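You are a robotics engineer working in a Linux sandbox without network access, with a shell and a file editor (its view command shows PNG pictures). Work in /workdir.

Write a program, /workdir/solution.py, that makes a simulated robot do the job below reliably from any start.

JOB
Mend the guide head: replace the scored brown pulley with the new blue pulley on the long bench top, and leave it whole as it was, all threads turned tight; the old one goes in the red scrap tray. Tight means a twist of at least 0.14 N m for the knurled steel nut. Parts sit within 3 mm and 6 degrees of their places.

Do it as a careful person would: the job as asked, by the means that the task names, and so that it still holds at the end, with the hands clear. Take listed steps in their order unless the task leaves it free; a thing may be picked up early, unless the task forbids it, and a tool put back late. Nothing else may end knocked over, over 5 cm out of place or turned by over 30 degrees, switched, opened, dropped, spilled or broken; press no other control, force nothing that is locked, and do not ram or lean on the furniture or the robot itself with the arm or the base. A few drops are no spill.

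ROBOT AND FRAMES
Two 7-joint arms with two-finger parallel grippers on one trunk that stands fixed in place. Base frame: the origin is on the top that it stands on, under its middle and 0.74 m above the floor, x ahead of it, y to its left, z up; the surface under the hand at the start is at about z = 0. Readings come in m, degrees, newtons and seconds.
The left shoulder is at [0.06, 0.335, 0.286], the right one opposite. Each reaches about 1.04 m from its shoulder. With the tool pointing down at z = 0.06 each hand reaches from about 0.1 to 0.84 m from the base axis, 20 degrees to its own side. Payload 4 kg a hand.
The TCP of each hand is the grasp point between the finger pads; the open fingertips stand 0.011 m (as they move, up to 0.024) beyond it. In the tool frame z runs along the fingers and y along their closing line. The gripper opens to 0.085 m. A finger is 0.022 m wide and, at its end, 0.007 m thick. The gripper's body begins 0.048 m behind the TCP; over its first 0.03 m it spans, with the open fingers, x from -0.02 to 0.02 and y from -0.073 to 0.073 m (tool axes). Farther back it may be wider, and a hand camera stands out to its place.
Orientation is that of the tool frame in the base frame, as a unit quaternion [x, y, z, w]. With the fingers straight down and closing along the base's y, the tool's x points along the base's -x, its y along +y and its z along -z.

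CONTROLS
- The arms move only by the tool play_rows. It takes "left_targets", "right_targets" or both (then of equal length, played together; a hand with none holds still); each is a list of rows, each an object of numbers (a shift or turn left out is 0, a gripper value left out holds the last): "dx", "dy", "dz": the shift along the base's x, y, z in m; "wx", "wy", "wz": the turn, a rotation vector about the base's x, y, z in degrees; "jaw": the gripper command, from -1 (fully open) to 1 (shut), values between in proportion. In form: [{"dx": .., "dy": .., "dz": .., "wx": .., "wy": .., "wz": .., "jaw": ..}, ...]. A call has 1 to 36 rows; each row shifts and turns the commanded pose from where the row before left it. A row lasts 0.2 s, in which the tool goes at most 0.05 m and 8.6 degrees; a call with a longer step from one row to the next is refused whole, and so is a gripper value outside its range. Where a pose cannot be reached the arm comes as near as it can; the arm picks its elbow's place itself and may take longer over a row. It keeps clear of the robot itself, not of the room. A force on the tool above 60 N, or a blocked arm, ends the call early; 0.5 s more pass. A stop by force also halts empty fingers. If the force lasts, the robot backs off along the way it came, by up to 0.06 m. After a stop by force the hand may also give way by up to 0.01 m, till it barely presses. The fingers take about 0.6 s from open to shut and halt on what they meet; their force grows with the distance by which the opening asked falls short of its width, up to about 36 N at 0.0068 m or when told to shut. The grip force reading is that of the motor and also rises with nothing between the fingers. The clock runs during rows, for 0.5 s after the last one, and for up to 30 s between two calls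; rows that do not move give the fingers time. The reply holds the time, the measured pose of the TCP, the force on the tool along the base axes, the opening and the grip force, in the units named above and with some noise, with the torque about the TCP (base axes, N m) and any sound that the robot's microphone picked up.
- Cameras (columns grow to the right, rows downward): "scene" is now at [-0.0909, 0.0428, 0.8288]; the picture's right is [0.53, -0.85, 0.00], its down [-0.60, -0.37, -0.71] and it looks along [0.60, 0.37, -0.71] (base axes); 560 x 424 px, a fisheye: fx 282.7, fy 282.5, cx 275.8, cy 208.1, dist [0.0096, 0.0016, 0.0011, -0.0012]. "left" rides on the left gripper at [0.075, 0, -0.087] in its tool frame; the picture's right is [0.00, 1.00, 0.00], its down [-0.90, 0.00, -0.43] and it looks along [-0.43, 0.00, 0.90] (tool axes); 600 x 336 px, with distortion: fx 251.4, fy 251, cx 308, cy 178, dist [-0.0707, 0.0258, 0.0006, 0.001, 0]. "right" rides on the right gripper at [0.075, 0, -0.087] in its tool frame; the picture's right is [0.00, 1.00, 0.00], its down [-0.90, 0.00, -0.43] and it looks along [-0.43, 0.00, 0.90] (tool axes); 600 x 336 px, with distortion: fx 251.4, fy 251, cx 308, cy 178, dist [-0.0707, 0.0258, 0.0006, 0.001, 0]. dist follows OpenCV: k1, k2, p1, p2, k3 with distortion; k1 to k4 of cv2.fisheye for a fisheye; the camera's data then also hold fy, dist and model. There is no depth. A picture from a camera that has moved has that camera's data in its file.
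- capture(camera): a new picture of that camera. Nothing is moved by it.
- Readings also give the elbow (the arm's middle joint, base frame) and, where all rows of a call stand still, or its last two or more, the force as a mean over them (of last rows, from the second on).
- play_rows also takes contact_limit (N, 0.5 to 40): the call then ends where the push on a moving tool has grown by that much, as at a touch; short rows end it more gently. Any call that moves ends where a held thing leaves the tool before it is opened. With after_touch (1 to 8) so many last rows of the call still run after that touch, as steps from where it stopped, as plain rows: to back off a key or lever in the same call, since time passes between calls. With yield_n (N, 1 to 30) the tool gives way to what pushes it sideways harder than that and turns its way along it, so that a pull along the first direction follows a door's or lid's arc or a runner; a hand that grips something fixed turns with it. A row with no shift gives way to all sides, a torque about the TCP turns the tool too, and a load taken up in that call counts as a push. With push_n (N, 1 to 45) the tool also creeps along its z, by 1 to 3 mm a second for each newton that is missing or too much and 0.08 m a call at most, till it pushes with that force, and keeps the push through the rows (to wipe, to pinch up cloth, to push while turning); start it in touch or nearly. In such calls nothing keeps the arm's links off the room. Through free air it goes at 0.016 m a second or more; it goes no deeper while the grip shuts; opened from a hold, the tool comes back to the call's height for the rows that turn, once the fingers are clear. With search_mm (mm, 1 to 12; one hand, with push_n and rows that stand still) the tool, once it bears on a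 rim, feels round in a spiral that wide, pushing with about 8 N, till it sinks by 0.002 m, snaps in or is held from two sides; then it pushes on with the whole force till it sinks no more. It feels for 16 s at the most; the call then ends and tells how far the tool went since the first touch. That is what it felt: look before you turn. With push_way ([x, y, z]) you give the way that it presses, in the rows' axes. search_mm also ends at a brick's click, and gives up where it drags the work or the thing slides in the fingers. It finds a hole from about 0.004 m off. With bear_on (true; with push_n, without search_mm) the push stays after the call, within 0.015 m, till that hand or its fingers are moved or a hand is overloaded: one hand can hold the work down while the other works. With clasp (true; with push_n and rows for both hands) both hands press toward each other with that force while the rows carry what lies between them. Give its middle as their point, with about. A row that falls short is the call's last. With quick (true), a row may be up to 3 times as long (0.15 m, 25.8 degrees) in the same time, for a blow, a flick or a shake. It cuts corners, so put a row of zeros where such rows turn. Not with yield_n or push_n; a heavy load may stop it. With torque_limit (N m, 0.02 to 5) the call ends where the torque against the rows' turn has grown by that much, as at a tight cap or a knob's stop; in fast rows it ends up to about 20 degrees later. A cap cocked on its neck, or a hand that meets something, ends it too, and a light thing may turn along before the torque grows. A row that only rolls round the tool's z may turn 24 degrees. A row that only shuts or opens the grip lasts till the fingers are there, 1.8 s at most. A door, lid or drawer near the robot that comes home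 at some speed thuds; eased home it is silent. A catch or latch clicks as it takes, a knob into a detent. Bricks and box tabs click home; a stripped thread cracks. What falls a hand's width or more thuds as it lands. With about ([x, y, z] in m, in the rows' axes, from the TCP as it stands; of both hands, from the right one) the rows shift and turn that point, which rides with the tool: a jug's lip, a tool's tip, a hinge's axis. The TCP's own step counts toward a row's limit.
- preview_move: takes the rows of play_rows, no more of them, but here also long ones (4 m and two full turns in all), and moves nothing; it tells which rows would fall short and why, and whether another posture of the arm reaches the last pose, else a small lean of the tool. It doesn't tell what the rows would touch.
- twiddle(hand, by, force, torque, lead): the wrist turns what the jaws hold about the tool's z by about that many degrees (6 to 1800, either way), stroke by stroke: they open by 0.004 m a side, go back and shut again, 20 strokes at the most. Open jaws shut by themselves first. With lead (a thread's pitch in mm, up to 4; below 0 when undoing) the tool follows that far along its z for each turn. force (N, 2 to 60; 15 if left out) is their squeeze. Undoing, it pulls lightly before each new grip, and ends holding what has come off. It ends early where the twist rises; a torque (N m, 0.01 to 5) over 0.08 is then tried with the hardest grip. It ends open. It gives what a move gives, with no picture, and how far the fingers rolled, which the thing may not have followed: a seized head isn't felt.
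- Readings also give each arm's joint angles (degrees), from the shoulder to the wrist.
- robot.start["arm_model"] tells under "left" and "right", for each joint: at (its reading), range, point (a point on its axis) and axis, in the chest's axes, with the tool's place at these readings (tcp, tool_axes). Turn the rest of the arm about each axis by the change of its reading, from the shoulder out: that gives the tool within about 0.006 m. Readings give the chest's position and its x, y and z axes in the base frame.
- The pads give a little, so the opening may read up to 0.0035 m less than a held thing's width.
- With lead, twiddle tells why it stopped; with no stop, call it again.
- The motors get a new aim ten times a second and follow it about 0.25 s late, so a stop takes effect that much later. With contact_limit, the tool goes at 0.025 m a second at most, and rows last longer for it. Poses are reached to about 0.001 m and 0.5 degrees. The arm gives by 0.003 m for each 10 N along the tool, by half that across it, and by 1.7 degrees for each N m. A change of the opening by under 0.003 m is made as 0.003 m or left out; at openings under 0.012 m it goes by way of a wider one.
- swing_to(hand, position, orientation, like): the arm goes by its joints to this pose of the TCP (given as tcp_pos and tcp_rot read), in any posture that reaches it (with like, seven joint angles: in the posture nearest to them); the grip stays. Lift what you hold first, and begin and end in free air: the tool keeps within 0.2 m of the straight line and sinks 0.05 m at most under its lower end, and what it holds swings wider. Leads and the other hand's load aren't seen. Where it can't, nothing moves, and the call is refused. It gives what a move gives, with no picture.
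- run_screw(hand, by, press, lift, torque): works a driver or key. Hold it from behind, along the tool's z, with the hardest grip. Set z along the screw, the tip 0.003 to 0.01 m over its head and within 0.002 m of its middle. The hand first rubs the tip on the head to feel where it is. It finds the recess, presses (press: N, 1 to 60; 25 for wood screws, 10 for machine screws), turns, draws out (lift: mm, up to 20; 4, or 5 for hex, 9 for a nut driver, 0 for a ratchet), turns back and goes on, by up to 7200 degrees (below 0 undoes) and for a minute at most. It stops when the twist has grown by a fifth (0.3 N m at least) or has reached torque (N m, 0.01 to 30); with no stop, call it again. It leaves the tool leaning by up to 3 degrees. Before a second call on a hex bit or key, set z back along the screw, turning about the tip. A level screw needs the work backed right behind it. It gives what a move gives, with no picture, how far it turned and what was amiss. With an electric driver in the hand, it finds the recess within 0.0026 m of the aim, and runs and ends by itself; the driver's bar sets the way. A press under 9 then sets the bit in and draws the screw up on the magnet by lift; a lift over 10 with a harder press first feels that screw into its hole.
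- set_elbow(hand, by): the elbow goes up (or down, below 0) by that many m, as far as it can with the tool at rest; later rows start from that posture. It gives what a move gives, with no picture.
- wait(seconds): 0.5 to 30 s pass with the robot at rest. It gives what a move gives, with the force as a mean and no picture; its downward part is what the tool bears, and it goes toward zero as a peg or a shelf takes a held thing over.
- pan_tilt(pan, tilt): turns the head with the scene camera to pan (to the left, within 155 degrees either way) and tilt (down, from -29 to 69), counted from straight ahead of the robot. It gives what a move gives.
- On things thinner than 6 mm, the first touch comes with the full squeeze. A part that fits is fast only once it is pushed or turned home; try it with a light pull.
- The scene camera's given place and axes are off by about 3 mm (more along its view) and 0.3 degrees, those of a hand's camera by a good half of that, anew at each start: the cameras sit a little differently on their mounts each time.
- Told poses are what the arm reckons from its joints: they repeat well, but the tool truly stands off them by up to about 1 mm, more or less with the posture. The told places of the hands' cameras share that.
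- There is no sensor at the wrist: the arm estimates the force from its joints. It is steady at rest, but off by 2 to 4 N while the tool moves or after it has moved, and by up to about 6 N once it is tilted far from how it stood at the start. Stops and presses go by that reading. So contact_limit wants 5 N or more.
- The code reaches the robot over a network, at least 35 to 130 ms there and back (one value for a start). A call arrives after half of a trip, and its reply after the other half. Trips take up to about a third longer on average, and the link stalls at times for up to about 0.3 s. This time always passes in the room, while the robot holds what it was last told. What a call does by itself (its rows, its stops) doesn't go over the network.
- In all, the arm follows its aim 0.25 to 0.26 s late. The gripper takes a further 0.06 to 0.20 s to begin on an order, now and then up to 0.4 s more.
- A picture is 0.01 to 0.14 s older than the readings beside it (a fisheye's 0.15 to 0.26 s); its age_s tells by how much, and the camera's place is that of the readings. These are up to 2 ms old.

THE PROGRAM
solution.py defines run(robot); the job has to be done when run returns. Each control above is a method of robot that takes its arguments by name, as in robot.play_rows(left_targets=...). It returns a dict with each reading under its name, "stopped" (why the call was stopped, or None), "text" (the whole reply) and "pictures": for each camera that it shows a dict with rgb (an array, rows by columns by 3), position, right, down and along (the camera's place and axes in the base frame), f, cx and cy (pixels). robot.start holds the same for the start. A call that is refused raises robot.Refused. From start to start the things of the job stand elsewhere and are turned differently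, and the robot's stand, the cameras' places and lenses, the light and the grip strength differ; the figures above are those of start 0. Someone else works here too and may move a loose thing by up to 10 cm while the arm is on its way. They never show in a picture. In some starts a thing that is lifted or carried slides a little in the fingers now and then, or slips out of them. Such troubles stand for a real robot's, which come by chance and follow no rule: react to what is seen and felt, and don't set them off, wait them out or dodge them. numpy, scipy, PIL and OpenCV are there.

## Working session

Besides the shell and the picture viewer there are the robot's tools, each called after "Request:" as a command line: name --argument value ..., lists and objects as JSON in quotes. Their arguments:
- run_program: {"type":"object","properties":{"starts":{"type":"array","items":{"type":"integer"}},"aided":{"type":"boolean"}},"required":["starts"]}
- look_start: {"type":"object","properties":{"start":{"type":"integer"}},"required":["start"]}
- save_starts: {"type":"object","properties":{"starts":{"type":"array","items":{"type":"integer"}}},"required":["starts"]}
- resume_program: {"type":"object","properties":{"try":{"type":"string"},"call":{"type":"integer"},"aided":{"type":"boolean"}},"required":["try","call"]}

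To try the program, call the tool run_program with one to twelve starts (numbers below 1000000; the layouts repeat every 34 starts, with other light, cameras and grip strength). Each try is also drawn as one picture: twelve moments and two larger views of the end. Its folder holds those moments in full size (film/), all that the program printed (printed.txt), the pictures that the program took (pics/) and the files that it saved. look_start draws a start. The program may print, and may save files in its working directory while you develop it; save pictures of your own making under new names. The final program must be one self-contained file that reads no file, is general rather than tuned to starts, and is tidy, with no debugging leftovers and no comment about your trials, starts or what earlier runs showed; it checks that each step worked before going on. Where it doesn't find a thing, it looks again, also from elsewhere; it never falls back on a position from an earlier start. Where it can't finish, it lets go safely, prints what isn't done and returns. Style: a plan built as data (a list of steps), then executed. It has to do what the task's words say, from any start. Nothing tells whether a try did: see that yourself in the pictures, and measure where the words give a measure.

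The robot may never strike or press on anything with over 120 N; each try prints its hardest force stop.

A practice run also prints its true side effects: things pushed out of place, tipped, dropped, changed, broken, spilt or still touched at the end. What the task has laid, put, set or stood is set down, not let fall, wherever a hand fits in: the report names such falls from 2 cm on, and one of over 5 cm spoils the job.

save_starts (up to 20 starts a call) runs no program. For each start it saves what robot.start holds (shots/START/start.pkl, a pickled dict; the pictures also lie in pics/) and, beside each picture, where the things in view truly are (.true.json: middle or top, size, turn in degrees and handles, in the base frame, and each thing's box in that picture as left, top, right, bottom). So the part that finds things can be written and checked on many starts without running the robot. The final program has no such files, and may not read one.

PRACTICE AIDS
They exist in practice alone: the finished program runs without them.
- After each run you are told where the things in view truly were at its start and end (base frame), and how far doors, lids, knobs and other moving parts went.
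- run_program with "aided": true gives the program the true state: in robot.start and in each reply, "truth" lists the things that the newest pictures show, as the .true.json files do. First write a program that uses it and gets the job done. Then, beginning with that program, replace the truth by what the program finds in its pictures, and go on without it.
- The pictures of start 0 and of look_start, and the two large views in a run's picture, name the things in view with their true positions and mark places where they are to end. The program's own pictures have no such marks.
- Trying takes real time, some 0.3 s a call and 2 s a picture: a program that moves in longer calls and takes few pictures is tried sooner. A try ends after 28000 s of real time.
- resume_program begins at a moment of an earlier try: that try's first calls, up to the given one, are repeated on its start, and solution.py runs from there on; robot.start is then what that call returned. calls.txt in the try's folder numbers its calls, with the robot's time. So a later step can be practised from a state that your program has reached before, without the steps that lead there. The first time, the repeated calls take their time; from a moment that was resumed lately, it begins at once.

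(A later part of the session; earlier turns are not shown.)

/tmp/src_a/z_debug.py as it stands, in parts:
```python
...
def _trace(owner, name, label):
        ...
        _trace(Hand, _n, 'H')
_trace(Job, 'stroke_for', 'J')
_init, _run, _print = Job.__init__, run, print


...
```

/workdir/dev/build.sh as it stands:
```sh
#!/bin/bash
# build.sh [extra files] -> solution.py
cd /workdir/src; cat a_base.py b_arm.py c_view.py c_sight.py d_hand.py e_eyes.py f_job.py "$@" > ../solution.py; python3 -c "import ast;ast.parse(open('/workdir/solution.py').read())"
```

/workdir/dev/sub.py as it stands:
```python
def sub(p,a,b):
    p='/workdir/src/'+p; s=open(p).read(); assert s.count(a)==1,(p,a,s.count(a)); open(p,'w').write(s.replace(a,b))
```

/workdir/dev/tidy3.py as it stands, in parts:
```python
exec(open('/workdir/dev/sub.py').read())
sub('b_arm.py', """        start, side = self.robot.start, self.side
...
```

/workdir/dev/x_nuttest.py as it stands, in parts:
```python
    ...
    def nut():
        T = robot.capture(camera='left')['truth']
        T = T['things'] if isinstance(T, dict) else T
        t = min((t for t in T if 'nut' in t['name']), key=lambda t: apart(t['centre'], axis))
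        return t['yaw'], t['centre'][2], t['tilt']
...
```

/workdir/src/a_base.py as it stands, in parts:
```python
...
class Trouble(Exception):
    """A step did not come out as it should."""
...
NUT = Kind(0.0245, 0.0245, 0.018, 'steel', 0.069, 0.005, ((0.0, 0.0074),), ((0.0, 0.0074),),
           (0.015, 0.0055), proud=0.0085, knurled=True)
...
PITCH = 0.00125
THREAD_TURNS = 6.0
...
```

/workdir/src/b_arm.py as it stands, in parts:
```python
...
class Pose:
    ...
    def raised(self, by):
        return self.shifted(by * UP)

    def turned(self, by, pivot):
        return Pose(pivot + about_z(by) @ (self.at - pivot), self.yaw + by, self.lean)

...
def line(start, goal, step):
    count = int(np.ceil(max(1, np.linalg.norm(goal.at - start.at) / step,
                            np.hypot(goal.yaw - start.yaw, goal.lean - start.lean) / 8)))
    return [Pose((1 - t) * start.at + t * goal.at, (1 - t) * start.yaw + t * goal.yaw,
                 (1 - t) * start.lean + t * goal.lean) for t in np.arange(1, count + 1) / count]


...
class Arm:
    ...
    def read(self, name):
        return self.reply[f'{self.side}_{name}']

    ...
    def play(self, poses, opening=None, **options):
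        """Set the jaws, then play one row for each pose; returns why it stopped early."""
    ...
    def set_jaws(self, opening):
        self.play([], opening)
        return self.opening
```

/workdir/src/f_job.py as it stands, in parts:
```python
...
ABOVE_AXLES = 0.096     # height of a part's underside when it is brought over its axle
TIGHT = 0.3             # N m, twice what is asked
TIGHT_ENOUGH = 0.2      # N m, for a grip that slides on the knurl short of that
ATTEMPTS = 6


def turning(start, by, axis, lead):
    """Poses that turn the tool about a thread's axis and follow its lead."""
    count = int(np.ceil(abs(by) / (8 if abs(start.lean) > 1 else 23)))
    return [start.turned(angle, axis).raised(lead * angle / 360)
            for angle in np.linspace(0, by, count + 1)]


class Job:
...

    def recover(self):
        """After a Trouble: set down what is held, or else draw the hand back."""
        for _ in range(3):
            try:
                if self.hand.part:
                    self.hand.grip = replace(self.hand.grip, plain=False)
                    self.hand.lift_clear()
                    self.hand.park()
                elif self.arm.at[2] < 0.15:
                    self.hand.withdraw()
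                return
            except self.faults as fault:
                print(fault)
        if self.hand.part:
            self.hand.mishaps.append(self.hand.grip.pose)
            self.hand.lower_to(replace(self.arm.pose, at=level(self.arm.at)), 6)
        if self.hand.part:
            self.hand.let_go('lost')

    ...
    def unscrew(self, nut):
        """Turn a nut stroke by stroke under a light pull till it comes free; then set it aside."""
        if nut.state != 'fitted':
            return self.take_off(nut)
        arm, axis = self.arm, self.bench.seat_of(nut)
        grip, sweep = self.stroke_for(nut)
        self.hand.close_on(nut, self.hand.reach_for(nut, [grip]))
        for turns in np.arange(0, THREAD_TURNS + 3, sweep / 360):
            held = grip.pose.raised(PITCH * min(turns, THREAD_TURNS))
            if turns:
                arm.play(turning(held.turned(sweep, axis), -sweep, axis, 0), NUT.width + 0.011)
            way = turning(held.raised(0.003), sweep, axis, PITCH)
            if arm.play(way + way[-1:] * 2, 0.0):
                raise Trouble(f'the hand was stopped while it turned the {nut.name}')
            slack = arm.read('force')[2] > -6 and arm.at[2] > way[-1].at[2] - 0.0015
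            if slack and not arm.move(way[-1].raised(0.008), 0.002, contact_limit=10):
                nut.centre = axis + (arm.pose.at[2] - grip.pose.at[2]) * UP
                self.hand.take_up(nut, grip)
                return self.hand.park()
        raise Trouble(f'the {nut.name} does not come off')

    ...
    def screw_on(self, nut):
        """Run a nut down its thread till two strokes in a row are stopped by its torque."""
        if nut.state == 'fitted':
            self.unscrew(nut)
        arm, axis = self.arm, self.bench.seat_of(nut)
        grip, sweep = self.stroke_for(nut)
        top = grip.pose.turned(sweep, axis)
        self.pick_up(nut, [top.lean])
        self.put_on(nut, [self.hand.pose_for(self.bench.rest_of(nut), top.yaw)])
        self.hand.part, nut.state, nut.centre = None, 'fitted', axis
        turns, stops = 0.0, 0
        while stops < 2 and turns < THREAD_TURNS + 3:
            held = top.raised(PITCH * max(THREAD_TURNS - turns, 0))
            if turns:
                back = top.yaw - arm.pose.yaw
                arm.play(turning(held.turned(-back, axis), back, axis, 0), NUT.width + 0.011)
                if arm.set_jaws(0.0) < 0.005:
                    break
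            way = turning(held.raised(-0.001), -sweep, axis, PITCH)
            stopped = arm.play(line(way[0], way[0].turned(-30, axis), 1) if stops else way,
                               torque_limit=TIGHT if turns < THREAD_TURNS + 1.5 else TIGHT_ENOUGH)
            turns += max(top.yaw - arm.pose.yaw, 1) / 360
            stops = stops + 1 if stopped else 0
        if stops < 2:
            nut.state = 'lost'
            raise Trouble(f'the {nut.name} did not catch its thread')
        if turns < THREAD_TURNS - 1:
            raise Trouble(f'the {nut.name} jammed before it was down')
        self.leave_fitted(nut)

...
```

```bash
cd /workdir; cat > dev/tidy4.py <<'EOF'
exec(open('/workdir/dev/sub.py').read())
F='f_job.py'
sub(F, """TIGHT = 0.3             # N m, twice what is asked
TIGHT_ENOUGH = 0.2      # N m, for a grip that slides on the knurl short of that
""", """STIFF = 0.3             # N m, the rise of torque that ends a long stroke
TIGHT = 0.14 + 0.04     # N m, what is asked and a margin for the measurement
""")
sub(F, '''        """Run a nut down its thread till two strokes in a row are stopped by its torque."""
''', '''        """Run a nut down its thread till it is measured as tight twice in a row."""
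''')
sub(F, """        turns, stops = 0.0, 0
        while stops < 2 and turns < THREAD_TURNS + 3:
            held = top.raised(PITCH * max(THREAD_TURNS - turns, 0))
            if turns:
                back = top.yaw - arm.pose.yaw
                arm.play(turning(held.turned(-back, axis), back, axis, 0), NUT.width + 0.011)
                if arm.set_jaws(0.0) < 0.005:
                    break
            way = turning(held.raised(-0.001), -sweep, axis, PITCH)
            stopped = arm.play(line(way[0], way[0].turned(-30, axis), 1) if stops else way,
                               torque_limit=TIGHT if turns < THREAD_TURNS + 1.5 else TIGHT_ENOUGH)
            turns += max(top.yaw - arm.pose.yaw, 1) / 360
            stops = stops + 1 if stopped else 0
        if stops < 2:
            nut.state = 'lost'
            raise Trouble(f'the {nut.name} did not catch its thread')
        if turns < THREAD_TURNS - 1:
""", """        turns, maybe_tight, proofs = 0.0, False, 0
        while proofs < 2 and turns < THREAD_TURNS + 4:
            held = top.raised(PITCH * max(THREAD_TURNS - turns, 0))
            if turns:
                back = top.yaw - arm.pose.yaw
                arm.play(turning(held.turned(-back, axis), back, axis, 0), OFF_THE_NUT)
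                if arm.set_jaws(0.0) < 0.005:
                    break
            way = turning(held.raised(-0.001), -sweep, axis, PITCH)
            if maybe_tight:
                maybe_tight = self.twist(way[0], axis) > TIGHT
                proofs = proofs + 1 if maybe_tight else 0
            else:
                stopped = arm.play(way, torque_limit=STIFF)
                maybe_tight = stopped or turns + sweep / 360 > THREAD_TURNS
            turns += max(top.yaw - arm.pose.yaw, 1) / 360
        if proofs < 2:
            nut.state = 'lost'
            raise Trouble(f'the {nut.name} did not catch its thread')
        if turns < THREAD_TURNS - 0.5:
""")
sub(F, """                arm.play(turning(held.turned(sweep, axis), -sweep, axis, 0), NUT.width + 0.011)
""", """                arm.play(turning(held.turned(sweep, axis), -sweep, axis, 0), OFF_THE_NUT)
""")
sub(F, """ATTEMPTS = 6
""", """OFF_THE_NUT = NUT.width + 0.011     # the opening for the way back between two strokes
ATTEMPTS = 6
""")
sub(F, """    def recover(self):
""", '''    def twist(self, start, axis):
        """Turn the gripped nut on a little, open the fingers, and tell what twist it bore.

        The arm's torque reading shifts as it moves, so only the drop on letting go counts.
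        """
        self.arm.play(line(start, start.turned(-24, axis), 0.01))
        loaded = self.arm.read('torque')[2]
        self.arm.set_jaws(OFF_THE_NUT)
        return loaded - self.arm.read('torque')[2]

    def recover(self):
''')
sub('z_debug.py', "_trace(Job, 'stroke_for', 'J')\n", "_trace(Job, 'stroke_for', 'J')\n_trace(Job, 'twist', 'J')\n")
EOF
python3 dev/tidy4.py; dev/build.sh z_debug.py; python3 -c "import solution"; awk 'length>100{print FILENAME":"FNR": "$0}' src/[a-f]*.py
```

```text
(no output)
```

Request:
run_program --starts '[182,183,184,185,186,187,188,189]' --aided true

```text
start 182: the program ran to its end; ended at 909 s after 438 calls; force stops 0; side effects: none; picture: runs/036_start182/film.png
truly, at the start (base frame, m): blue pulley middle [0.379, 0.393, 0.039], turned -135.0 degrees; blue pulley middle [0.261, 0.085, 0.009], turned -57.0 degrees; blue pulley middle [0.286, 0.3, 0.039], turned -135.0 degrees; brass spacer middle [0.286, 0.3, 0.054], turned -135.0 degrees; black bridge bar middle [0.332, 0.346, 0.065], turned -135.0 degrees; knurled steel nut middle [0.379, 0.393, 0.078], turned -135.0 degrees; knurled steel nut middle [0.286, 0.3, 0.078], turned -135.0 degrees; yellow axle cap middle [0.332, 0.346, 0.077], turned -135.0 degrees; scored brown pulley middle [0.332, 0.346, 0.039], turned -135.0 degrees; head scrap top [0.544, 0.502, 0.004], turned -135.0 degrees; leaflet middle [0.554, 0.247, 0.133], turned -138.0 degrees; red scrap tray middle [0.544, 0.502, 0.018], turned -135.0 degrees
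truly, at the end (base frame, m): blue pulley middle [0.379, 0.393, 0.039], turned -135.0 degrees; blue pulley middle [0.333, 0.346, 0.039], turned -58.0 degrees; blue pulley middle [0.286, 0.3, 0.039], turned -135.0 degrees; black bridge bar middle [0.333, 0.346, 0.065], turned -135.0 degrees; knurled steel nut middle [0.379, 0.393, 0.078], turned -87.0 degrees; knurled steel nut middle [0.286, 0.3, 0.078], turned -66.0 degrees; yellow axle cap middle [0.332, 0.346, 0.077], turned -135.0 degrees; scored brown pulley middle [0.546, 0.502, 0.013], turned -75.0 degrees; head scrap top [0.544, 0.502, 0.004], turned -135.0 degrees; leaflet middle [0.554, 0.247, 0.133], turned -138.0 degrees; red scrap tray middle [0.544, 0.502, 0.018], turned -135.0 degrees
the far nut slipped out of the fingers
the old pulley slipped out of the fingers
The guide head is mended.

start 183: the program ran to its end; ended at 1412 s after 792 calls; force stops 0; side effects: none; picture: runs/036_start183/film.png
truly, at the start (base frame, m): blue pulley middle [0.379, 0.393, 0.039], turned -135.0 degrees; blue pulley middle [0.129, 0.209, 0.009], turned -170.0 degrees; blue pulley middle [0.286, 0.3, 0.039], turned -135.0 degrees; black bridge bar middle [0.332, 0.346, 0.065], turned -135.0 degrees; knurled steel nut middle [0.379, 0.393, 0.078], turned -135.0 degrees; knurled steel nut middle [0.286, 0.3, 0.078], turned -135.0 degrees; yellow axle cap middle [0.332, 0.346, 0.077], turned -135.0 degrees; scored brown pulley middle [0.332, 0.346, 0.039], turned -135.0 degrees; head scrap top [0.544, 0.502, 0.004], turned -135.0 degrees; leaflet middle [0.478, 0.095, 0.133], turned -116.0 degrees; red scrap tray middle [0.544, 0.502, 0.018], turned -135.0 degrees
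truly, at the end (base frame, m): blue pulley middle [0.379, 0.393, 0.039], turned -135.0 degrees; blue pulley middle [0.333, 0.346, 0.039], turned -95.0 degrees; blue pulley middle [0.286, 0.3, 0.039], turned -135.0 degrees; brass spacer middle [0.286, 0.3, 0.054], turned -135.0 degrees; black bridge bar middle [0.333, 0.346, 0.065], turned -135.0 degrees; knurled steel nut middle [0.304, 0.459, 0.009], turned -102.0 degrees; knurled steel nut middle [0.286, 0.3, 0.078], turned -52.0 degrees; yellow axle cap middle [0.39, 0.289, 0.008], turned 166.0 degrees; scored brown pulley middle [0.545, 0.502, 0.013], turned 165.0 degrees; head scrap top [0.544, 0.502, 0.004], turned -135.0 degrees; leaflet middle [0.478, 0.095, 0.133], turned -116.0 degrees; red scrap tray middle [0.544, 0.502, 0.018], turned -135.0 degrees
the near nut did not catch its thread
the near nut slipped out of the fingers
the near nut slipped out of the fingers
the near nut slipped out of the fingers
the near nut slipped out of the fingers
the near nut slipped out of the fingers
Not done: tighten the near nut; tighten the far nut; press the cap home

start 184: the program ran to its end; ended at 824 s after 427 calls; force stops 0; side effects: none; picture: runs/036_start184/film.png
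truly, at the start (base frame, m): blue pulley middle [0.379, 0.393, 0.039], turned -135.0 degrees; brass spacer middle [0.379, 0.393, 0.054], turned -135.0 degrees; blue pulley middle [0.09, 0.195, 0.009], turned -177.0 degrees; brass spacer middle [0.332, 0.346, 0.054], turned -135.0 degrees; blue pulley middle [0.286, 0.3, 0.039], turned -135.0 degrees; brass spacer middle [0.286, 0.3, 0.054], turned -135.0 degrees; black bridge bar middle [0.332, 0.346, 0.065], turned -135.0 degrees; knurled steel nut middle [0.379, 0.393, 0.078], turned -135.0 degrees; knurled steel nut middle [0.286, 0.3, 0.078], turned -135.0 degrees; yellow axle cap middle [0.332, 0.346, 0.077], turned -135.0 degrees; scored brown pulley middle [0.332, 0.346, 0.039], turned -135.0 degrees; head scrap top [0.544, 0.502, 0.004], turned -135.0 degrees; leaflet middle [0.483, 0.112, 0.133], turned -139.0 degrees; red scrap tray middle [0.544, 0.502, 0.018], turned -135.0 degrees
truly, at the end (base frame, m): blue pulley middle [0.379, 0.393, 0.039], turned -135.0 degrees; blue pulley middle [0.332, 0.346, 0.039], turned -50.0 degrees; blue pulley middle [0.286, 0.3, 0.039], turned -135.0 degrees; black bridge bar middle [0.332, 0.346, 0.065], turned -135.0 degrees; knurled steel nut middle [0.379, 0.393, 0.078], turned -38.0 degrees; knurled steel nut middle [0.286, 0.3, 0.078], turned -51.0 degrees; yellow axle cap middle [0.332, 0.346, 0.077], turned -135.0 degrees; scored brown pulley middle [0.546, 0.504, 0.013], turned -75.0 degrees; head scrap top [0.544, 0.502, 0.004], turned -135.0 degrees; leaflet middle [0.483, 0.112, 0.133], turned -139.0 degrees; red scrap tray middle [0.544, 0.502, 0.018], turned -135.0 degrees
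the new pulley slipped out of the fingers
the new pulley slipped out of the fingers
The guide head is mended.

start 185: the program ran to its end; ended at 1640 s after 954 calls; force stops 2, the hardest at 72 N; side effects: none; picture: runs/036_start185/film.png
truly, at the start (base frame, m): blue pulley middle [0.379, 0.464, 0.039], turned -135.0 degrees; blue pulley middle [0.152, 0.283, 0.009], turned 61.0 degrees; blue pulley middle [0.286, 0.371, 0.039], turned -135.0 degrees; brass spacer middle [0.286, 0.371, 0.054], turned -135.0 degrees; black bridge bar middle [0.332, 0.417, 0.065], turned -135.0 degrees; knurled steel nut middle [0.379, 0.464, 0.078], turned -135.0 degrees; knurled steel nut middle [0.286, 0.371, 0.078], turned -135.0 degrees; yellow axle cap middle [0.332, 0.417, 0.077], turned -135.0 degrees; scored brown pulley middle [0.332, 0.417, 0.039], turned -135.0 degrees; head scrap top [0.544, 0.573, 0.004], turned -135.0 degrees; red scrap tray middle [0.544, 0.573, 0.018], turned -135.0 degrees; leaflet middle [0.564, 0.315, 0.133], turned -143.0 degrees
truly, at the end (base frame, m): blue pulley middle [0.379, 0.464, 0.039], turned -135.0 degrees; blue pulley middle [0.332, 0.417, 0.039], turned 15.0 degrees; blue pulley middle [0.286, 0.371, 0.039], turned -135.0 degrees; brass spacer middle [0.286, 0.371, 0.054], turned -135.0 degrees; black bridge bar middle [0.333, 0.417, 0.065], turned -135.0 degrees; knurled steel nut middle [0.379, 0.464, 0.078], turned -47.0 degrees; knurled steel nut middle [0.286, 0.371, 0.078], turned -50.0 degrees; yellow axle cap middle [0.291, 0.488, 0.008], turned -75.0 degrees; scored brown pulley middle [0.545, 0.573, 0.013], turned -74.0 degrees; head scrap top [0.544, 0.573, 0.004], turned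 -135.0 degrees; leaflet middle [0.564, 0.315, 0.133], turned -143.0 degrees; red scrap tray middle [0.544, 0.573, 0.018], turned -135.0 degrees
the old pulley did not reach the bottom of the tray
the far nut did not catch its thread
the far nut is stuck
the far nut slipped out of the fingers
the far nut is stuck
the far nut slipped out of the fingers
the far nut slipped out of the fingers
Not done: tighten the far nut; press the cap home

start 186: the program ran to its end; ended at 1716 s after 904 calls; force stops 0; side effects: none; picture: runs/036_start186/film.png
truly, at the start (base frame, m): blue pulley middle [0.379, 0.393, 0.039], turned -135.0 degrees; brass spacer middle [0.379, 0.393, 0.054], turned -135.0 degrees; blue pulley middle [0.408, 0.279, 0.009], turned -8.0 degrees; brass spacer middle [0.332, 0.346, 0.054], turned -135.0 degrees; blue pulley middle [0.286, 0.3, 0.039], turned -135.0 degrees; brass spacer middle [0.286, 0.3, 0.054], turned -135.0 degrees; black bridge bar middle [0.332, 0.346, 0.065], turned -135.0 degrees; knurled steel nut middle [0.379, 0.393, 0.078], turned -135.0 degrees; knurled steel nut middle [0.286, 0.3, 0.078], turned -135.0 degrees; yellow axle cap middle [0.332, 0.346, 0.077], turned -135.0 degrees; scored brown pulley middle [0.332, 0.346, 0.039], turned -135.0 degrees; head scrap top [0.544, 0.502, 0.004], turned -135.0 degrees; leaflet middle [0.578, 0.185, 0.133], turned -139.0 degrees; red scrap tray middle [0.544, 0.502, 0.018], turned -135.0 degrees
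truly, at the end (base frame, m): blue pulley middle [0.379, 0.393, 0.039], turned -135.0 degrees; blue pulley middle [0.332, 0.347, 0.039], turned -7.0 degrees; blue pulley middle [0.286, 0.3, 0.039], turned -135.0 degrees; brass spacer middle [0.286, 0.3, 0.054], turned -135.0 degrees; black bridge bar middle [0.333, 0.346, 0.065], turned -135.0 degrees; knurled steel nut middle [0.473, 0.346, 0.009], turned -128.0 degrees; knurled steel nut middle [0.286, 0.3, 0.078], turned -56.0 degrees; yellow axle cap middle [0.305, 0.431, 0.008], turned 165.0 degrees; scored brown pulley middle [0.544, 0.502, 0.013], turned 165.0 degrees; head scrap top [0.544, 0.502, 0.004], turned -135.0 degrees; leaflet middle [0.578, 0.185, 0.133], turned -139.0 degrees; red scrap tray middle [0.544, 0.502, 0.018], turned -135.0 degrees
the near nut did not catch its thread
the near nut slipped out of the fingers
the near nut slipped out of the fingers
the near nut slipped out of the fingers
the near nut slipped out of the fingers
the near nut slipped out of the fingers
Not done: tighten the near nut; tighten the far nut; press the cap home

start 187: the program ran to its end; ended at 742 s after 382 calls; force stops 0; side effects: none; picture: runs/036_start187/film.png
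truly, at the start (base frame, m): blue pulley middle [0.379, 0.464, 0.039], turned -135.0 degrees; brass spacer middle [0.379, 0.464, 0.054], turned -135.0 degrees; blue pulley middle [0.234, 0.281, 0.009], turned 74.0 degrees; brass spacer middle [0.332, 0.417, 0.054], turned -135.0 degrees; blue pulley middle [0.286, 0.371, 0.039], turned -135.0 degrees; brass spacer middle [0.286, 0.371, 0.054], turned -135.0 degrees; black bridge bar middle [0.332, 0.417, 0.065], turned -135.0 degrees; knurled steel nut middle [0.379, 0.464, 0.078], turned -135.0 degrees; knurled steel nut middle [0.286, 0.371, 0.078], turned -135.0 degrees; yellow axle cap middle [0.332, 0.417, 0.077], turned -135.0 degrees; scored brown pulley middle [0.332, 0.417, 0.039], turned -135.0 degrees; head scrap top [0.544, 0.573, 0.004], turned -135.0 degrees; red scrap tray middle [0.544, 0.573, 0.018], turned -135.0 degrees; leaflet middle [0.608, 0.322, 0.133], turned -123.0 degrees
truly, at the end (base frame, m): blue pulley middle [0.379, 0.464, 0.039], turned -135.0 degrees; blue pulley middle [0.333, 0.417, 0.039], turned 89.0 degrees; blue pulley middle [0.286, 0.371, 0.039], turned -135.0 degrees; brass spacer middle [0.286, 0.371, 0.054], turned -135.0 degrees; black bridge bar middle [0.333, 0.417, 0.065], turned -135.0 degrees; knurled steel nut middle [0.379, 0.464, 0.078], turned -55.0 degrees; knurled steel nut middle [0.286, 0.371, 0.078], turned -55.0 degrees; yellow axle cap middle [0.332, 0.417, 0.077], turned -135.0 degrees; scored brown pulley middle [0.544, 0.573, 0.013], turned -75.0 degrees; head scrap top [0.544, 0.573, 0.004], turned -135.0 degrees; leaflet middle [0.608, 0.322, 0.133], turned -123.0 degrees; red scrap tray middle [0.544, 0.573, 0.018], turned -135.0 degrees
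The guide head is mended.

start 188: the program ran to its end; ended at 1720 s after 951 calls; force stops 2, the hardest at 76 N; side effects: none; picture: runs/036_start188/film.png
truly, at the start (base frame, m): blue pulley middle [0.344, 0.429, 0.039], turned -135.0 degrees; blue pulley middle [0.184, 0.243, 0.009], turned -101.0 degrees; brass spacer middle [0.297, 0.382, 0.054], turned -135.0 degrees; blue pulley middle [0.25, 0.335, 0.039], turned -135.0 degrees; brass spacer middle [0.25, 0.335, 0.054], turned -135.0 degrees; black bridge bar middle [0.297, 0.382, 0.065], turned -135.0 degrees; knurled steel nut middle [0.344, 0.429, 0.078], turned -135.0 degrees; knurled steel nut middle [0.25, 0.335, 0.078], turned -135.0 degrees; yellow axle cap middle [0.297, 0.382, 0.077], turned -135.0 degrees; scored brown pulley middle [0.297, 0.382, 0.039], turned -135.0 degrees; head scrap top [0.509, 0.537, 0.004], turned -135.0 degrees; red scrap tray middle [0.509, 0.537, 0.018], turned -135.0 degrees; leaflet middle [0.55, 0.292, 0.133], turned -145.0 degrees
truly, at the end (base frame, m): blue pulley middle [0.344, 0.429, 0.039], turned -135.0 degrees; blue pulley middle [0.297, 0.382, 0.039], turned -131.0 degrees; blue pulley middle [0.25, 0.335, 0.039], turned -135.0 degrees; brass spacer middle [0.25, 0.335, 0.054], turned -135.0 degrees; black bridge bar middle [0.298, 0.382, 0.065], turned -135.0 degrees; knurled steel nut middle [0.344, 0.429, 0.078], turned -43.0 degrees; knurled steel nut middle [0.25, 0.335, 0.078], turned -90.0 degrees; yellow axle cap middle [0.368, 0.339, 0.008], turned -75.0 degrees; scored brown pulley middle [0.509, 0.538, 0.013], turned -75.0 degrees; head scrap top [0.509, 0.537, 0.004], turned -135.0 degrees; leaflet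 middle [0.55, 0.292, 0.133], turned -145.0 degrees; red scrap tray middle [0.509, 0.537, 0.018], turned -135.0 degrees
the far nut did not catch its thread
the far nut is stuck
the far nut slipped out of the fingers
the far nut is stuck
the far nut slipped out of the fingers
the far nut slipped out of the fingers
Not done: tighten the far nut; press the cap home

start 189: the program ran to its end; ended at 1318 s after 804 calls; force stops 3, the hardest at 84 N; side effects: none; picture: runs/036_start189/film.png
truly, at the start (base frame, m): blue pulley middle [0.379, 0.393, 0.039], turned -135.0 degrees; blue pulley middle [0.354, 0.277, 0.009], turned -150.0 degrees; blue pulley middle [0.286, 0.3, 0.039], turned -135.0 degrees; brass spacer middle [0.286, 0.3, 0.054], turned -135.0 degrees; black bridge bar middle [0.332, 0.346, 0.065], turned -135.0 degrees; knurled steel nut middle [0.379, 0.393, 0.078], turned -135.0 degrees; knurled steel nut middle [0.286, 0.3, 0.078], turned -135.0 degrees; yellow axle cap middle [0.332, 0.346, 0.077], turned -135.0 degrees; scored brown pulley middle [0.332, 0.346, 0.039], turned -135.0 degrees; head scrap top [0.544, 0.502, 0.004], turned -135.0 degrees; leaflet middle [0.456, 0.122, 0.133], turned -144.0 degrees; red scrap tray middle [0.544, 0.502, 0.018], turned -135.0 degrees
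truly, at the end (base frame, m): blue pulley middle [0.379, 0.393, 0.039], turned -135.0 degrees; blue pulley middle [0.332, 0.346, 0.039], turned 120.0 degrees; blue pulley middle [0.286, 0.3, 0.039], turned -135.0 degrees; brass spacer middle [0.286, 0.3, 0.054], turned -135.0 degrees; black bridge bar middle [0.333, 0.347, 0.065], turned -135.0 degrees; knurled steel nut middle [0.446, 0.319, 0.009], turned -126.0 degrees; knurled steel nut middle [0.286, 0.3, 0.078], turned -48.0 degrees; yellow axle cap middle [0.304, 0.431, 0.008], turned -75.0 degrees; scored brown pulley middle [0.542, 0.503, 0.013], turned -75.0 degrees; head scrap top [0.544, 0.502, 0.004], turned -135.0 degrees; leaflet middle [0.456, 0.122, 0.133], turned -144.0 degrees; red scrap tray middle [0.544, 0.502, 0.018], turned -135.0 degrees
the near nut did not catch its thread
the near nut is stuck
the near nut is stuck
the near nut slipped out of the fingers
the near nut slipped out of the fingers
the near nut is stuck
Not done: tighten the near nut; tighten the far nut; press the cap home
```

```bash
cd /workdir; ls runs | tail -12; grep 'J twist' runs/036_start*/log.txt | head -120
```

```text
034_start181
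034_start191
034_start197
035_start175
036_start182
036_start183
036_start184
036_start185
036_start186
036_start187
036_start188
036_start189
runs/036_start182/log.txt: J twist ([0.2865, 0.3003, 0.097] y-60 l0) -> 0.28 cpu0.0
runs/036_start182/log.txt: J twist ([0.2865, 0.3003, 0.097] y-60 l0) -> 0.38 cpu0.0
runs/036_start182/log.txt: J twist ([0.3798, 0.3937, 0.097] y-60 l0) -> 0.44 cpu0.0
runs/036_start182/log.txt: J twist ([0.3798, 0.3937, 0.097] y-60 l0) -> 0.55 cpu0.0
runs/036_start183/log.txt: J twist ([0.2862, 0.2992, 0.097] y-70 l0) -> 0.06 cpu0.0
runs/036_start183/log.txt: J twist ([0.2862, 0.2992, 0.097] y-70 l0) -> 0.13 cpu0.0
runs/036_start183/log.txt: J twist ([0.2862, 0.2992, 0.097] y-70 l0) -> 0.23 cpu0.0
runs/036_start183/log.txt: J twist ([0.2862, 0.2992, 0.097] y-70 l0) -> 0.06 cpu0.0
runs/036_start183/log.txt: J twist ([0.2862, 0.2992, 0.097] y-70 l0) -> 0.17 cpu0.0
runs/036_start183/log.txt: J twist ([0.2862, 0.2992, 0.097] y-70 l0) -> 0.16 cpu0.0
runs/036_start183/log.txt: J twist ([0.2862, 0.2992, 0.097] y-70 l0) -> 0.07 cpu0.0
runs/036_start183/log.txt: J twist ([0.2862, 0.2992, 0.097] y-70 l0) -> 0.06 cpu0.0
runs/036_start183/log.txt: J twist ([0.2862, 0.2992, 0.097] y-70 l0) -> 0.2 cpu0.0
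runs/036_start183/log.txt: J twist ([0.2862, 0.2992, 0.097] y-70 l0) -> 0.06 cpu0.0
runs/036_start183/log.txt: J twist ([0.2862, 0.2992, 0.097] y-70 l0) -> 0.2 cpu0.0
runs/036_start183/log.txt: J twist ([0.2862, 0.2992, 0.097] y-70 l0) -> 0.04 cpu0.0
runs/036_start183/log.txt: J twist ([0.2862, 0.2992, 0.097] y-70 l0) -> 0.08 cpu0.0
runs/036_start183/log.txt: J twist ([0.2862, 0.2992, 0.097] y-70 l0) -> 0.25 cpu0.0
runs/036_start183/log.txt: J twist ([0.2862, 0.2992, 0.097] y-70 l0) -> 0.08 cpu0.0
runs/036_start183/log.txt: J twist ([0.2862, 0.2992, 0.097] y-70 l0) -> 0.07 cpu0.0
runs/036_start183/log.txt: J twist ([0.2862, 0.2992, 0.097] y-70 l0) -> 0.04 cpu0.0
runs/036_start183/log.txt: J twist ([0.2862, 0.2992, 0.097] y-70 l0) -> 0.21 cpu0.0
runs/036_start183/log.txt: J twist ([0.2862, 0.2992, 0.097] y-70 l0) -> 0.06 cpu0.0
runs/036_start183/log.txt: J twist ([0.2862, 0.2992, 0.097] y-70 l0) -> 0.22 cpu0.0
runs/036_start183/log.txt: J twist ([0.2862, 0.2992, 0.097] y-70 l0) -> 0.05 cpu0.0
runs/036_start183/log.txt: J twist ([0.2862, 0.2992, 0.097] y-70 l0) -> 0.03 cpu0.0
runs/036_start183/log.txt: J twist ([0.2862, 0.2992, 0.097] y-70 l0) -> 0.08 cpu0.0
runs/036_start183/log.txt: J twist ([0.2862, 0.2992, 0.097] y-70 l0) -> 0.29 cpu0.0
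runs/036_start183/log.txt: J twist ([0.2862, 0.2992, 0.097] y-70 l0) -> 0.05 cpu0.0
runs/036_start183/log.txt: J twist ([0.2862, 0.2992, 0.097] y-70 l0) -> 0.18 cpu0.0
runs/036_start183/log.txt: J twist ([0.2862, 0.2992, 0.097] y-70 l0) -> 0.07 cpu0.0
runs/036_start183/log.txt: J twist ([0.2862, 0.2992, 0.097] y-70 l0) -> 0.26 cpu0.0
runs/036_start183/log.txt: J twist ([0.2862, 0.2992, 0.097] y-70 l0) -> 0.04 cpu0.0
runs/036_start183/log.txt: J twist ([0.2862, 0.2992, 0.097] y-70 l0) -> 0.04 cpu0.0
runs/036_start183/log.txt: J twist ([0.2862, 0.2992, 0.097] y-70 l0) -> 0.08 cpu0.0
runs/036_start183/log.txt: J twist ([0.2862, 0.2992, 0.097] y-70 l0) -> 0.19 cpu0.0
runs/036_start183/log.txt: J twist ([0.2862, 0.2992, 0.097] y-70 l0) -> 0.06 cpu0.0
runs/036_start183/log.txt: J twist ([0.2862, 0.2992, 0.097] y-70 l0) -> 0.18 cpu0.0
runs/036_start183/log.txt: J twist ([0.2862, 0.2992, 0.097] y-70 l0) -> 0.08 cpu0.0
runs/036_start183/log.txt: J twist ([0.2862, 0.2992, 0.097] y-70 l0) -> 0.05 cpu0.0
runs/036_start183/log.txt: J twist ([0.2862, 0.2992, 0.097] y-70 l0) -> 0.28 cpu0.0
runs/036_start183/log.txt: J twist ([0.2862, 0.2992, 0.097] y-70 l0) -> 0.07 cpu0.0
runs/036_start183/log.txt: J twist ([0.2862, 0.2992, 0.097] y-70 l0) -> 0.04 cpu0.0
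runs/036_start183/log.txt: J twist ([0.2862, 0.2992, 0.097] y-70 l0) -> 0.24 cpu0.0
runs/036_start183/log.txt: J twist ([0.2862, 0.2992, 0.097] y-70 l0) -> 0.06 cpu0.0
runs/036_start183/log.txt: J twist ([0.2862, 0.2992, 0.097] y-70 l0) -> 0.09 cpu0.0
runs/036_start183/log.txt: J twist ([0.2862, 0.2992, 0.097] y-70 l0) -> -0.01 cpu0.0
runs/036_start183/log.txt: J twist ([0.2862, 0.2992, 0.097] y-70 l0) -> 0.18 cpu0.0
runs/036_start183/log.txt: J twist ([0.2862, 0.2992, 0.097] y-70 l0) -> 0.04 cpu0.0
runs/036_start183/log.txt: J twist ([0.2862, 0.2992, 0.097] y-70 l0) -> 0.03 cpu0.0
runs/036_start183/log.txt: J twist ([0.2862, 0.2992, 0.097] y-70 l0) -> 0.22 cpu0.0
runs/036_start183/log.txt: J twist ([0.2862, 0.2992, 0.097] y-70 l0) -> -0.02 cpu0.0
runs/036_start183/log.txt: J twist ([0.2862, 0.2992, 0.097] y-70 l0) -> -0.04 cpu0.0
runs/036_start183/log.txt: J twist ([0.2862, 0.2992, 0.097] y-70 l0) -> 0.06 cpu0.0
runs/036_start183/log.txt: J twist ([0.2862, 0.2992, 0.097] y-70 l0) -> 0.08 cpu0.0
runs/036_start183/log.txt: J twist ([0.2862, 0.2992, 0.097] y-70 l0) -> 0.06 cpu0.0
runs/036_start184/log.txt: J twist ([0.2862, 0.3002, 0.097] y-60 l0) -> 0.27 cpu0.0
runs/036_start184/log.txt: J twist ([0.2862, 0.3002, 0.097] y-60 l0) -> 0.19 cpu0.0
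runs/036_start184/log.txt: J twist ([0.3794, 0.3937, 0.097] y-60 l0) -> 0.28 cpu0.0
runs/036_start184/log.txt: J twist ([0.3794, 0.3937, 0.097] y-60 l0) -> 0.28 cpu0.0
runs/036_start185/log.txt: J twist ([0.2861, 0.3705, 0.1041] y-60 l0) -> -0.03 cpu0.0
runs/036_start185/log.txt: J twist ([0.2861, 0.3705, 0.097] y-60 l0) -> 0.13 cpu0.0
runs/036_start185/log.txt: J twist ([0.2861, 0.3705, 0.097] y-60 l0) -> 0.12 cpu0.0
runs/036_start185/log.txt: J twist ([0.2861, 0.3705, 0.097] y-60 l0) -> 0.19 cpu0.0
runs/036_start185/log.txt: J twist ([0.2861, 0.3705, 0.097] y-60 l0) -> 0.24 cpu0.0
runs/036_start185/log.txt: J twist ([0.3793, 0.464, 0.097] y-60 l0) -> 0.24 cpu0.0
runs/036_start185/log.txt: J twist ([0.3793, 0.464, 0.097] y-60 l0) -> 0.08 cpu0.0
runs/036_start185/log.txt: J twist ([0.3793, 0.464, 0.097] y-60 l0) -> 0.12 cpu0.0
runs/036_start185/log.txt: J twist ([0.3793, 0.464, 0.097] y-60 l0) -> 0.11 cpu0.0
runs/036_start185/log.txt: J twist ([0.3793, 0.464, 0.097] y-60 l0) -> 0.15 cpu0.0
runs/036_start185/log.txt: J twist ([0.3793, 0.464, 0.097] y-60 l0) -> 0.09 cpu0.0
runs/036_start185/log.txt: J twist ([0.3793, 0.464, 0.097] y-60 l0) -> 0.1 cpu0.0
runs/036_start185/log.txt: J twist ([0.3793, 0.464, 0.097] y-60 l0) -> 0.11 cpu0.0
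runs/036_start185/log.txt: J twist ([0.3793, 0.464, 0.097] y-60 l0) -> 0.03 cpu0.0
runs/036_start185/log.txt: J twist ([0.3793, 0.464, 0.097] y-60 l0) -> 0.18 cpu0.0
runs/036_start185/log.txt: J twist ([0.3793, 0.464, 0.097] y-60 l0) -> 0.12 cpu0.0
runs/036_start185/log.txt: J twist ([0.3793, 0.464, 0.097] y-60 l0) -> 0.12 cpu0.0
runs/036_start185/log.txt: J twist ([0.3793, 0.464, 0.097] y-60 l0) -> 0.12 cpu0.0
runs/036_start185/log.txt: J twist ([0.3793, 0.464, 0.097] y-60 l0) -> 0.16 cpu0.0
runs/036_start185/log.txt: J twist ([0.3793, 0.464, 0.097] y-60 l0) -> 0.07 cpu0.0
runs/036_start185/log.txt: J twist ([0.3793, 0.464, 0.097] y-60 l0) -> 0.09 cpu0.0
runs/036_start185/log.txt: J twist ([0.3793, 0.464, 0.097] y-60 l0) -> 0.1 cpu0.0
runs/036_start185/log.txt: J twist ([0.3793, 0.464, 0.097] y-60 l0) -> 0.12 cpu0.0
runs/036_start185/log.txt: J twist ([0.3793, 0.464, 0.097] y-60 l0) -> 0.12 cpu0.0
runs/036_start185/log.txt: J twist ([0.3793, 0.464, 0.097] y-60 l0) -> 0.14 cpu0.0
runs/036_start185/log.txt: J twist ([0.3793, 0.464, 0.097] y-60 l0) -> 0.11 cpu0.0
runs/036_start185/log.txt: J twist ([0.3793, 0.464, 0.097] y-60 l0) -> 0.03 cpu0.0
runs/036_start185/log.txt: J twist ([0.3793, 0.464, 0.097] y-60 l0) -> 0.11 cpu0.0
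runs/036_start185/log.txt: J twist ([0.3793, 0.464, 0.097] y-60 l0) -> 0.01 cpu0.0
runs/036_start185/log.txt: J twist ([0.3793, 0.464, 0.097] y-60 l0) -> 0.13 cpu0.0
runs/036_start185/log.txt: J twist ([0.3793, 0.464, 0.097] y-60 l0) -> 0.12 cpu0.0
runs/036_start185/log.txt: J twist ([0.3793, 0.464, 0.097] y-60 l0) -> 0.08 cpu0.0
runs/036_start185/log.txt: J twist ([0.3793, 0.464, 0.097] y-60 l0) -> 0.13 cpu0.0
runs/036_start185/log.txt: J twist ([0.3793, 0.464, 0.097] y-60 l0) -> 0.05 cpu0.0
runs/036_start185/log.txt: J twist ([0.3793, 0.464, 0.097] y-60 l0) -> 0.19 cpu0.0
runs/036_start185/log.txt: J twist ([0.3793, 0.464, 0.097] y-60 l0) -> 0.1 cpu0.0
runs/036_start185/log.txt: J twist ([0.3793, 0.464, 0.097] y-60 l0) -> 0.12 cpu0.0
runs/036_start185/log.txt: J twist ([0.3793, 0.464, 0.097] y-60 l0) -> -0.11 cpu0.0
runs/036_start185/log.txt: J twist ([0.3793, 0.464, 0.097] y-60 l0) -> 0.16 cpu0.0
runs/036_start185/log.txt: J twist ([0.3793, 0.464, 0.097] y-60 l0) -> 0.09 cpu0.0
runs/036_start185/log.txt: J twist ([0.3793, 0.464, 0.097] y-60 l0) -> 0.22 cpu0.0
runs/036_start185/log.txt: J twist ([0.3793, 0.464, 0.097] y-60 l0) -> 0.07 cpu0.0
runs/036_start185/log.txt: J twist ([0.3793, 0.464, 0.097] y-60 l0) -> -0.01 cpu0.0
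runs/036_start185/log.txt: J twist ([0.3793, 0.464, 0.097] y-60 l0) -> 0.15 cpu0.0
runs/036_start185/log.txt: J twist ([0.3793, 0.464, 0.097] y-60 l0) -> 0.19 cpu0.0
runs/036_start185/log.txt: J twist ([0.3793, 0.464, 0.097] y-60 l0) -> -0.08 cpu0.0
runs/036_start185/log.txt: J twist ([0.3793, 0.464, 0.097] y-60 l0) -> 0.07 cpu0.0
runs/036_start185/log.txt: J twist ([0.3793, 0.464, 0.097] y-60 l0) -> 0.2 cpu0.0
runs/036_start185/log.txt: J twist ([0.3793, 0.464, 0.097] y-60 l0) -> 0.11 cpu0.0
runs/036_start185/log.txt: J twist ([0.3793, 0.464, 0.097] y-60 l0) -> 0.18 cpu0.0
runs/036_start185/log.txt: J twist ([0.3793, 0.464, 0.097] y-60 l0) -> 0.15 cpu0.0
runs/036_start185/log.txt: J twist ([0.3793, 0.464, 0.097] y-60 l0) -> 0.18 cpu0.0
runs/036_start185/log.txt: J twist ([0.3793, 0.464, 0.097] y-60 l0) -> -0.1 cpu0.0
runs/036_start185/log.txt: J twist ([0.3793, 0.464, 0.097] y-60 l0) -> 0.2 cpu0.0
runs/036_start185/log.txt: J twist ([0.3793, 0.464, 0.097] y-60 l0) -> 0.16 cpu0.0
runs/036_start186/log.txt: J twist ([0.2854, 0.2996, 0.097] y-70 l0) -> 0.12 cpu0.0
runs/036_start186/log.txt: J twist ([0.2854, 0.2996, 0.097] y-70 l0) -> 0.06 cpu0.0
runs/036_start186/log.txt: J twist ([0.2854, 0.2996, 0.097] y-70 l0) -> 0.12 cpu0.0
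runs/036_start186/log.txt: J twist ([0.2854, 0.2996, 0.097] y-70 l0) -> 0.06 cpu0.0
runs/036_start186/log.txt: J twist ([0.2854, 0.2996, 0.097] y-70 l0) -> 0.08 cpu0.0
```

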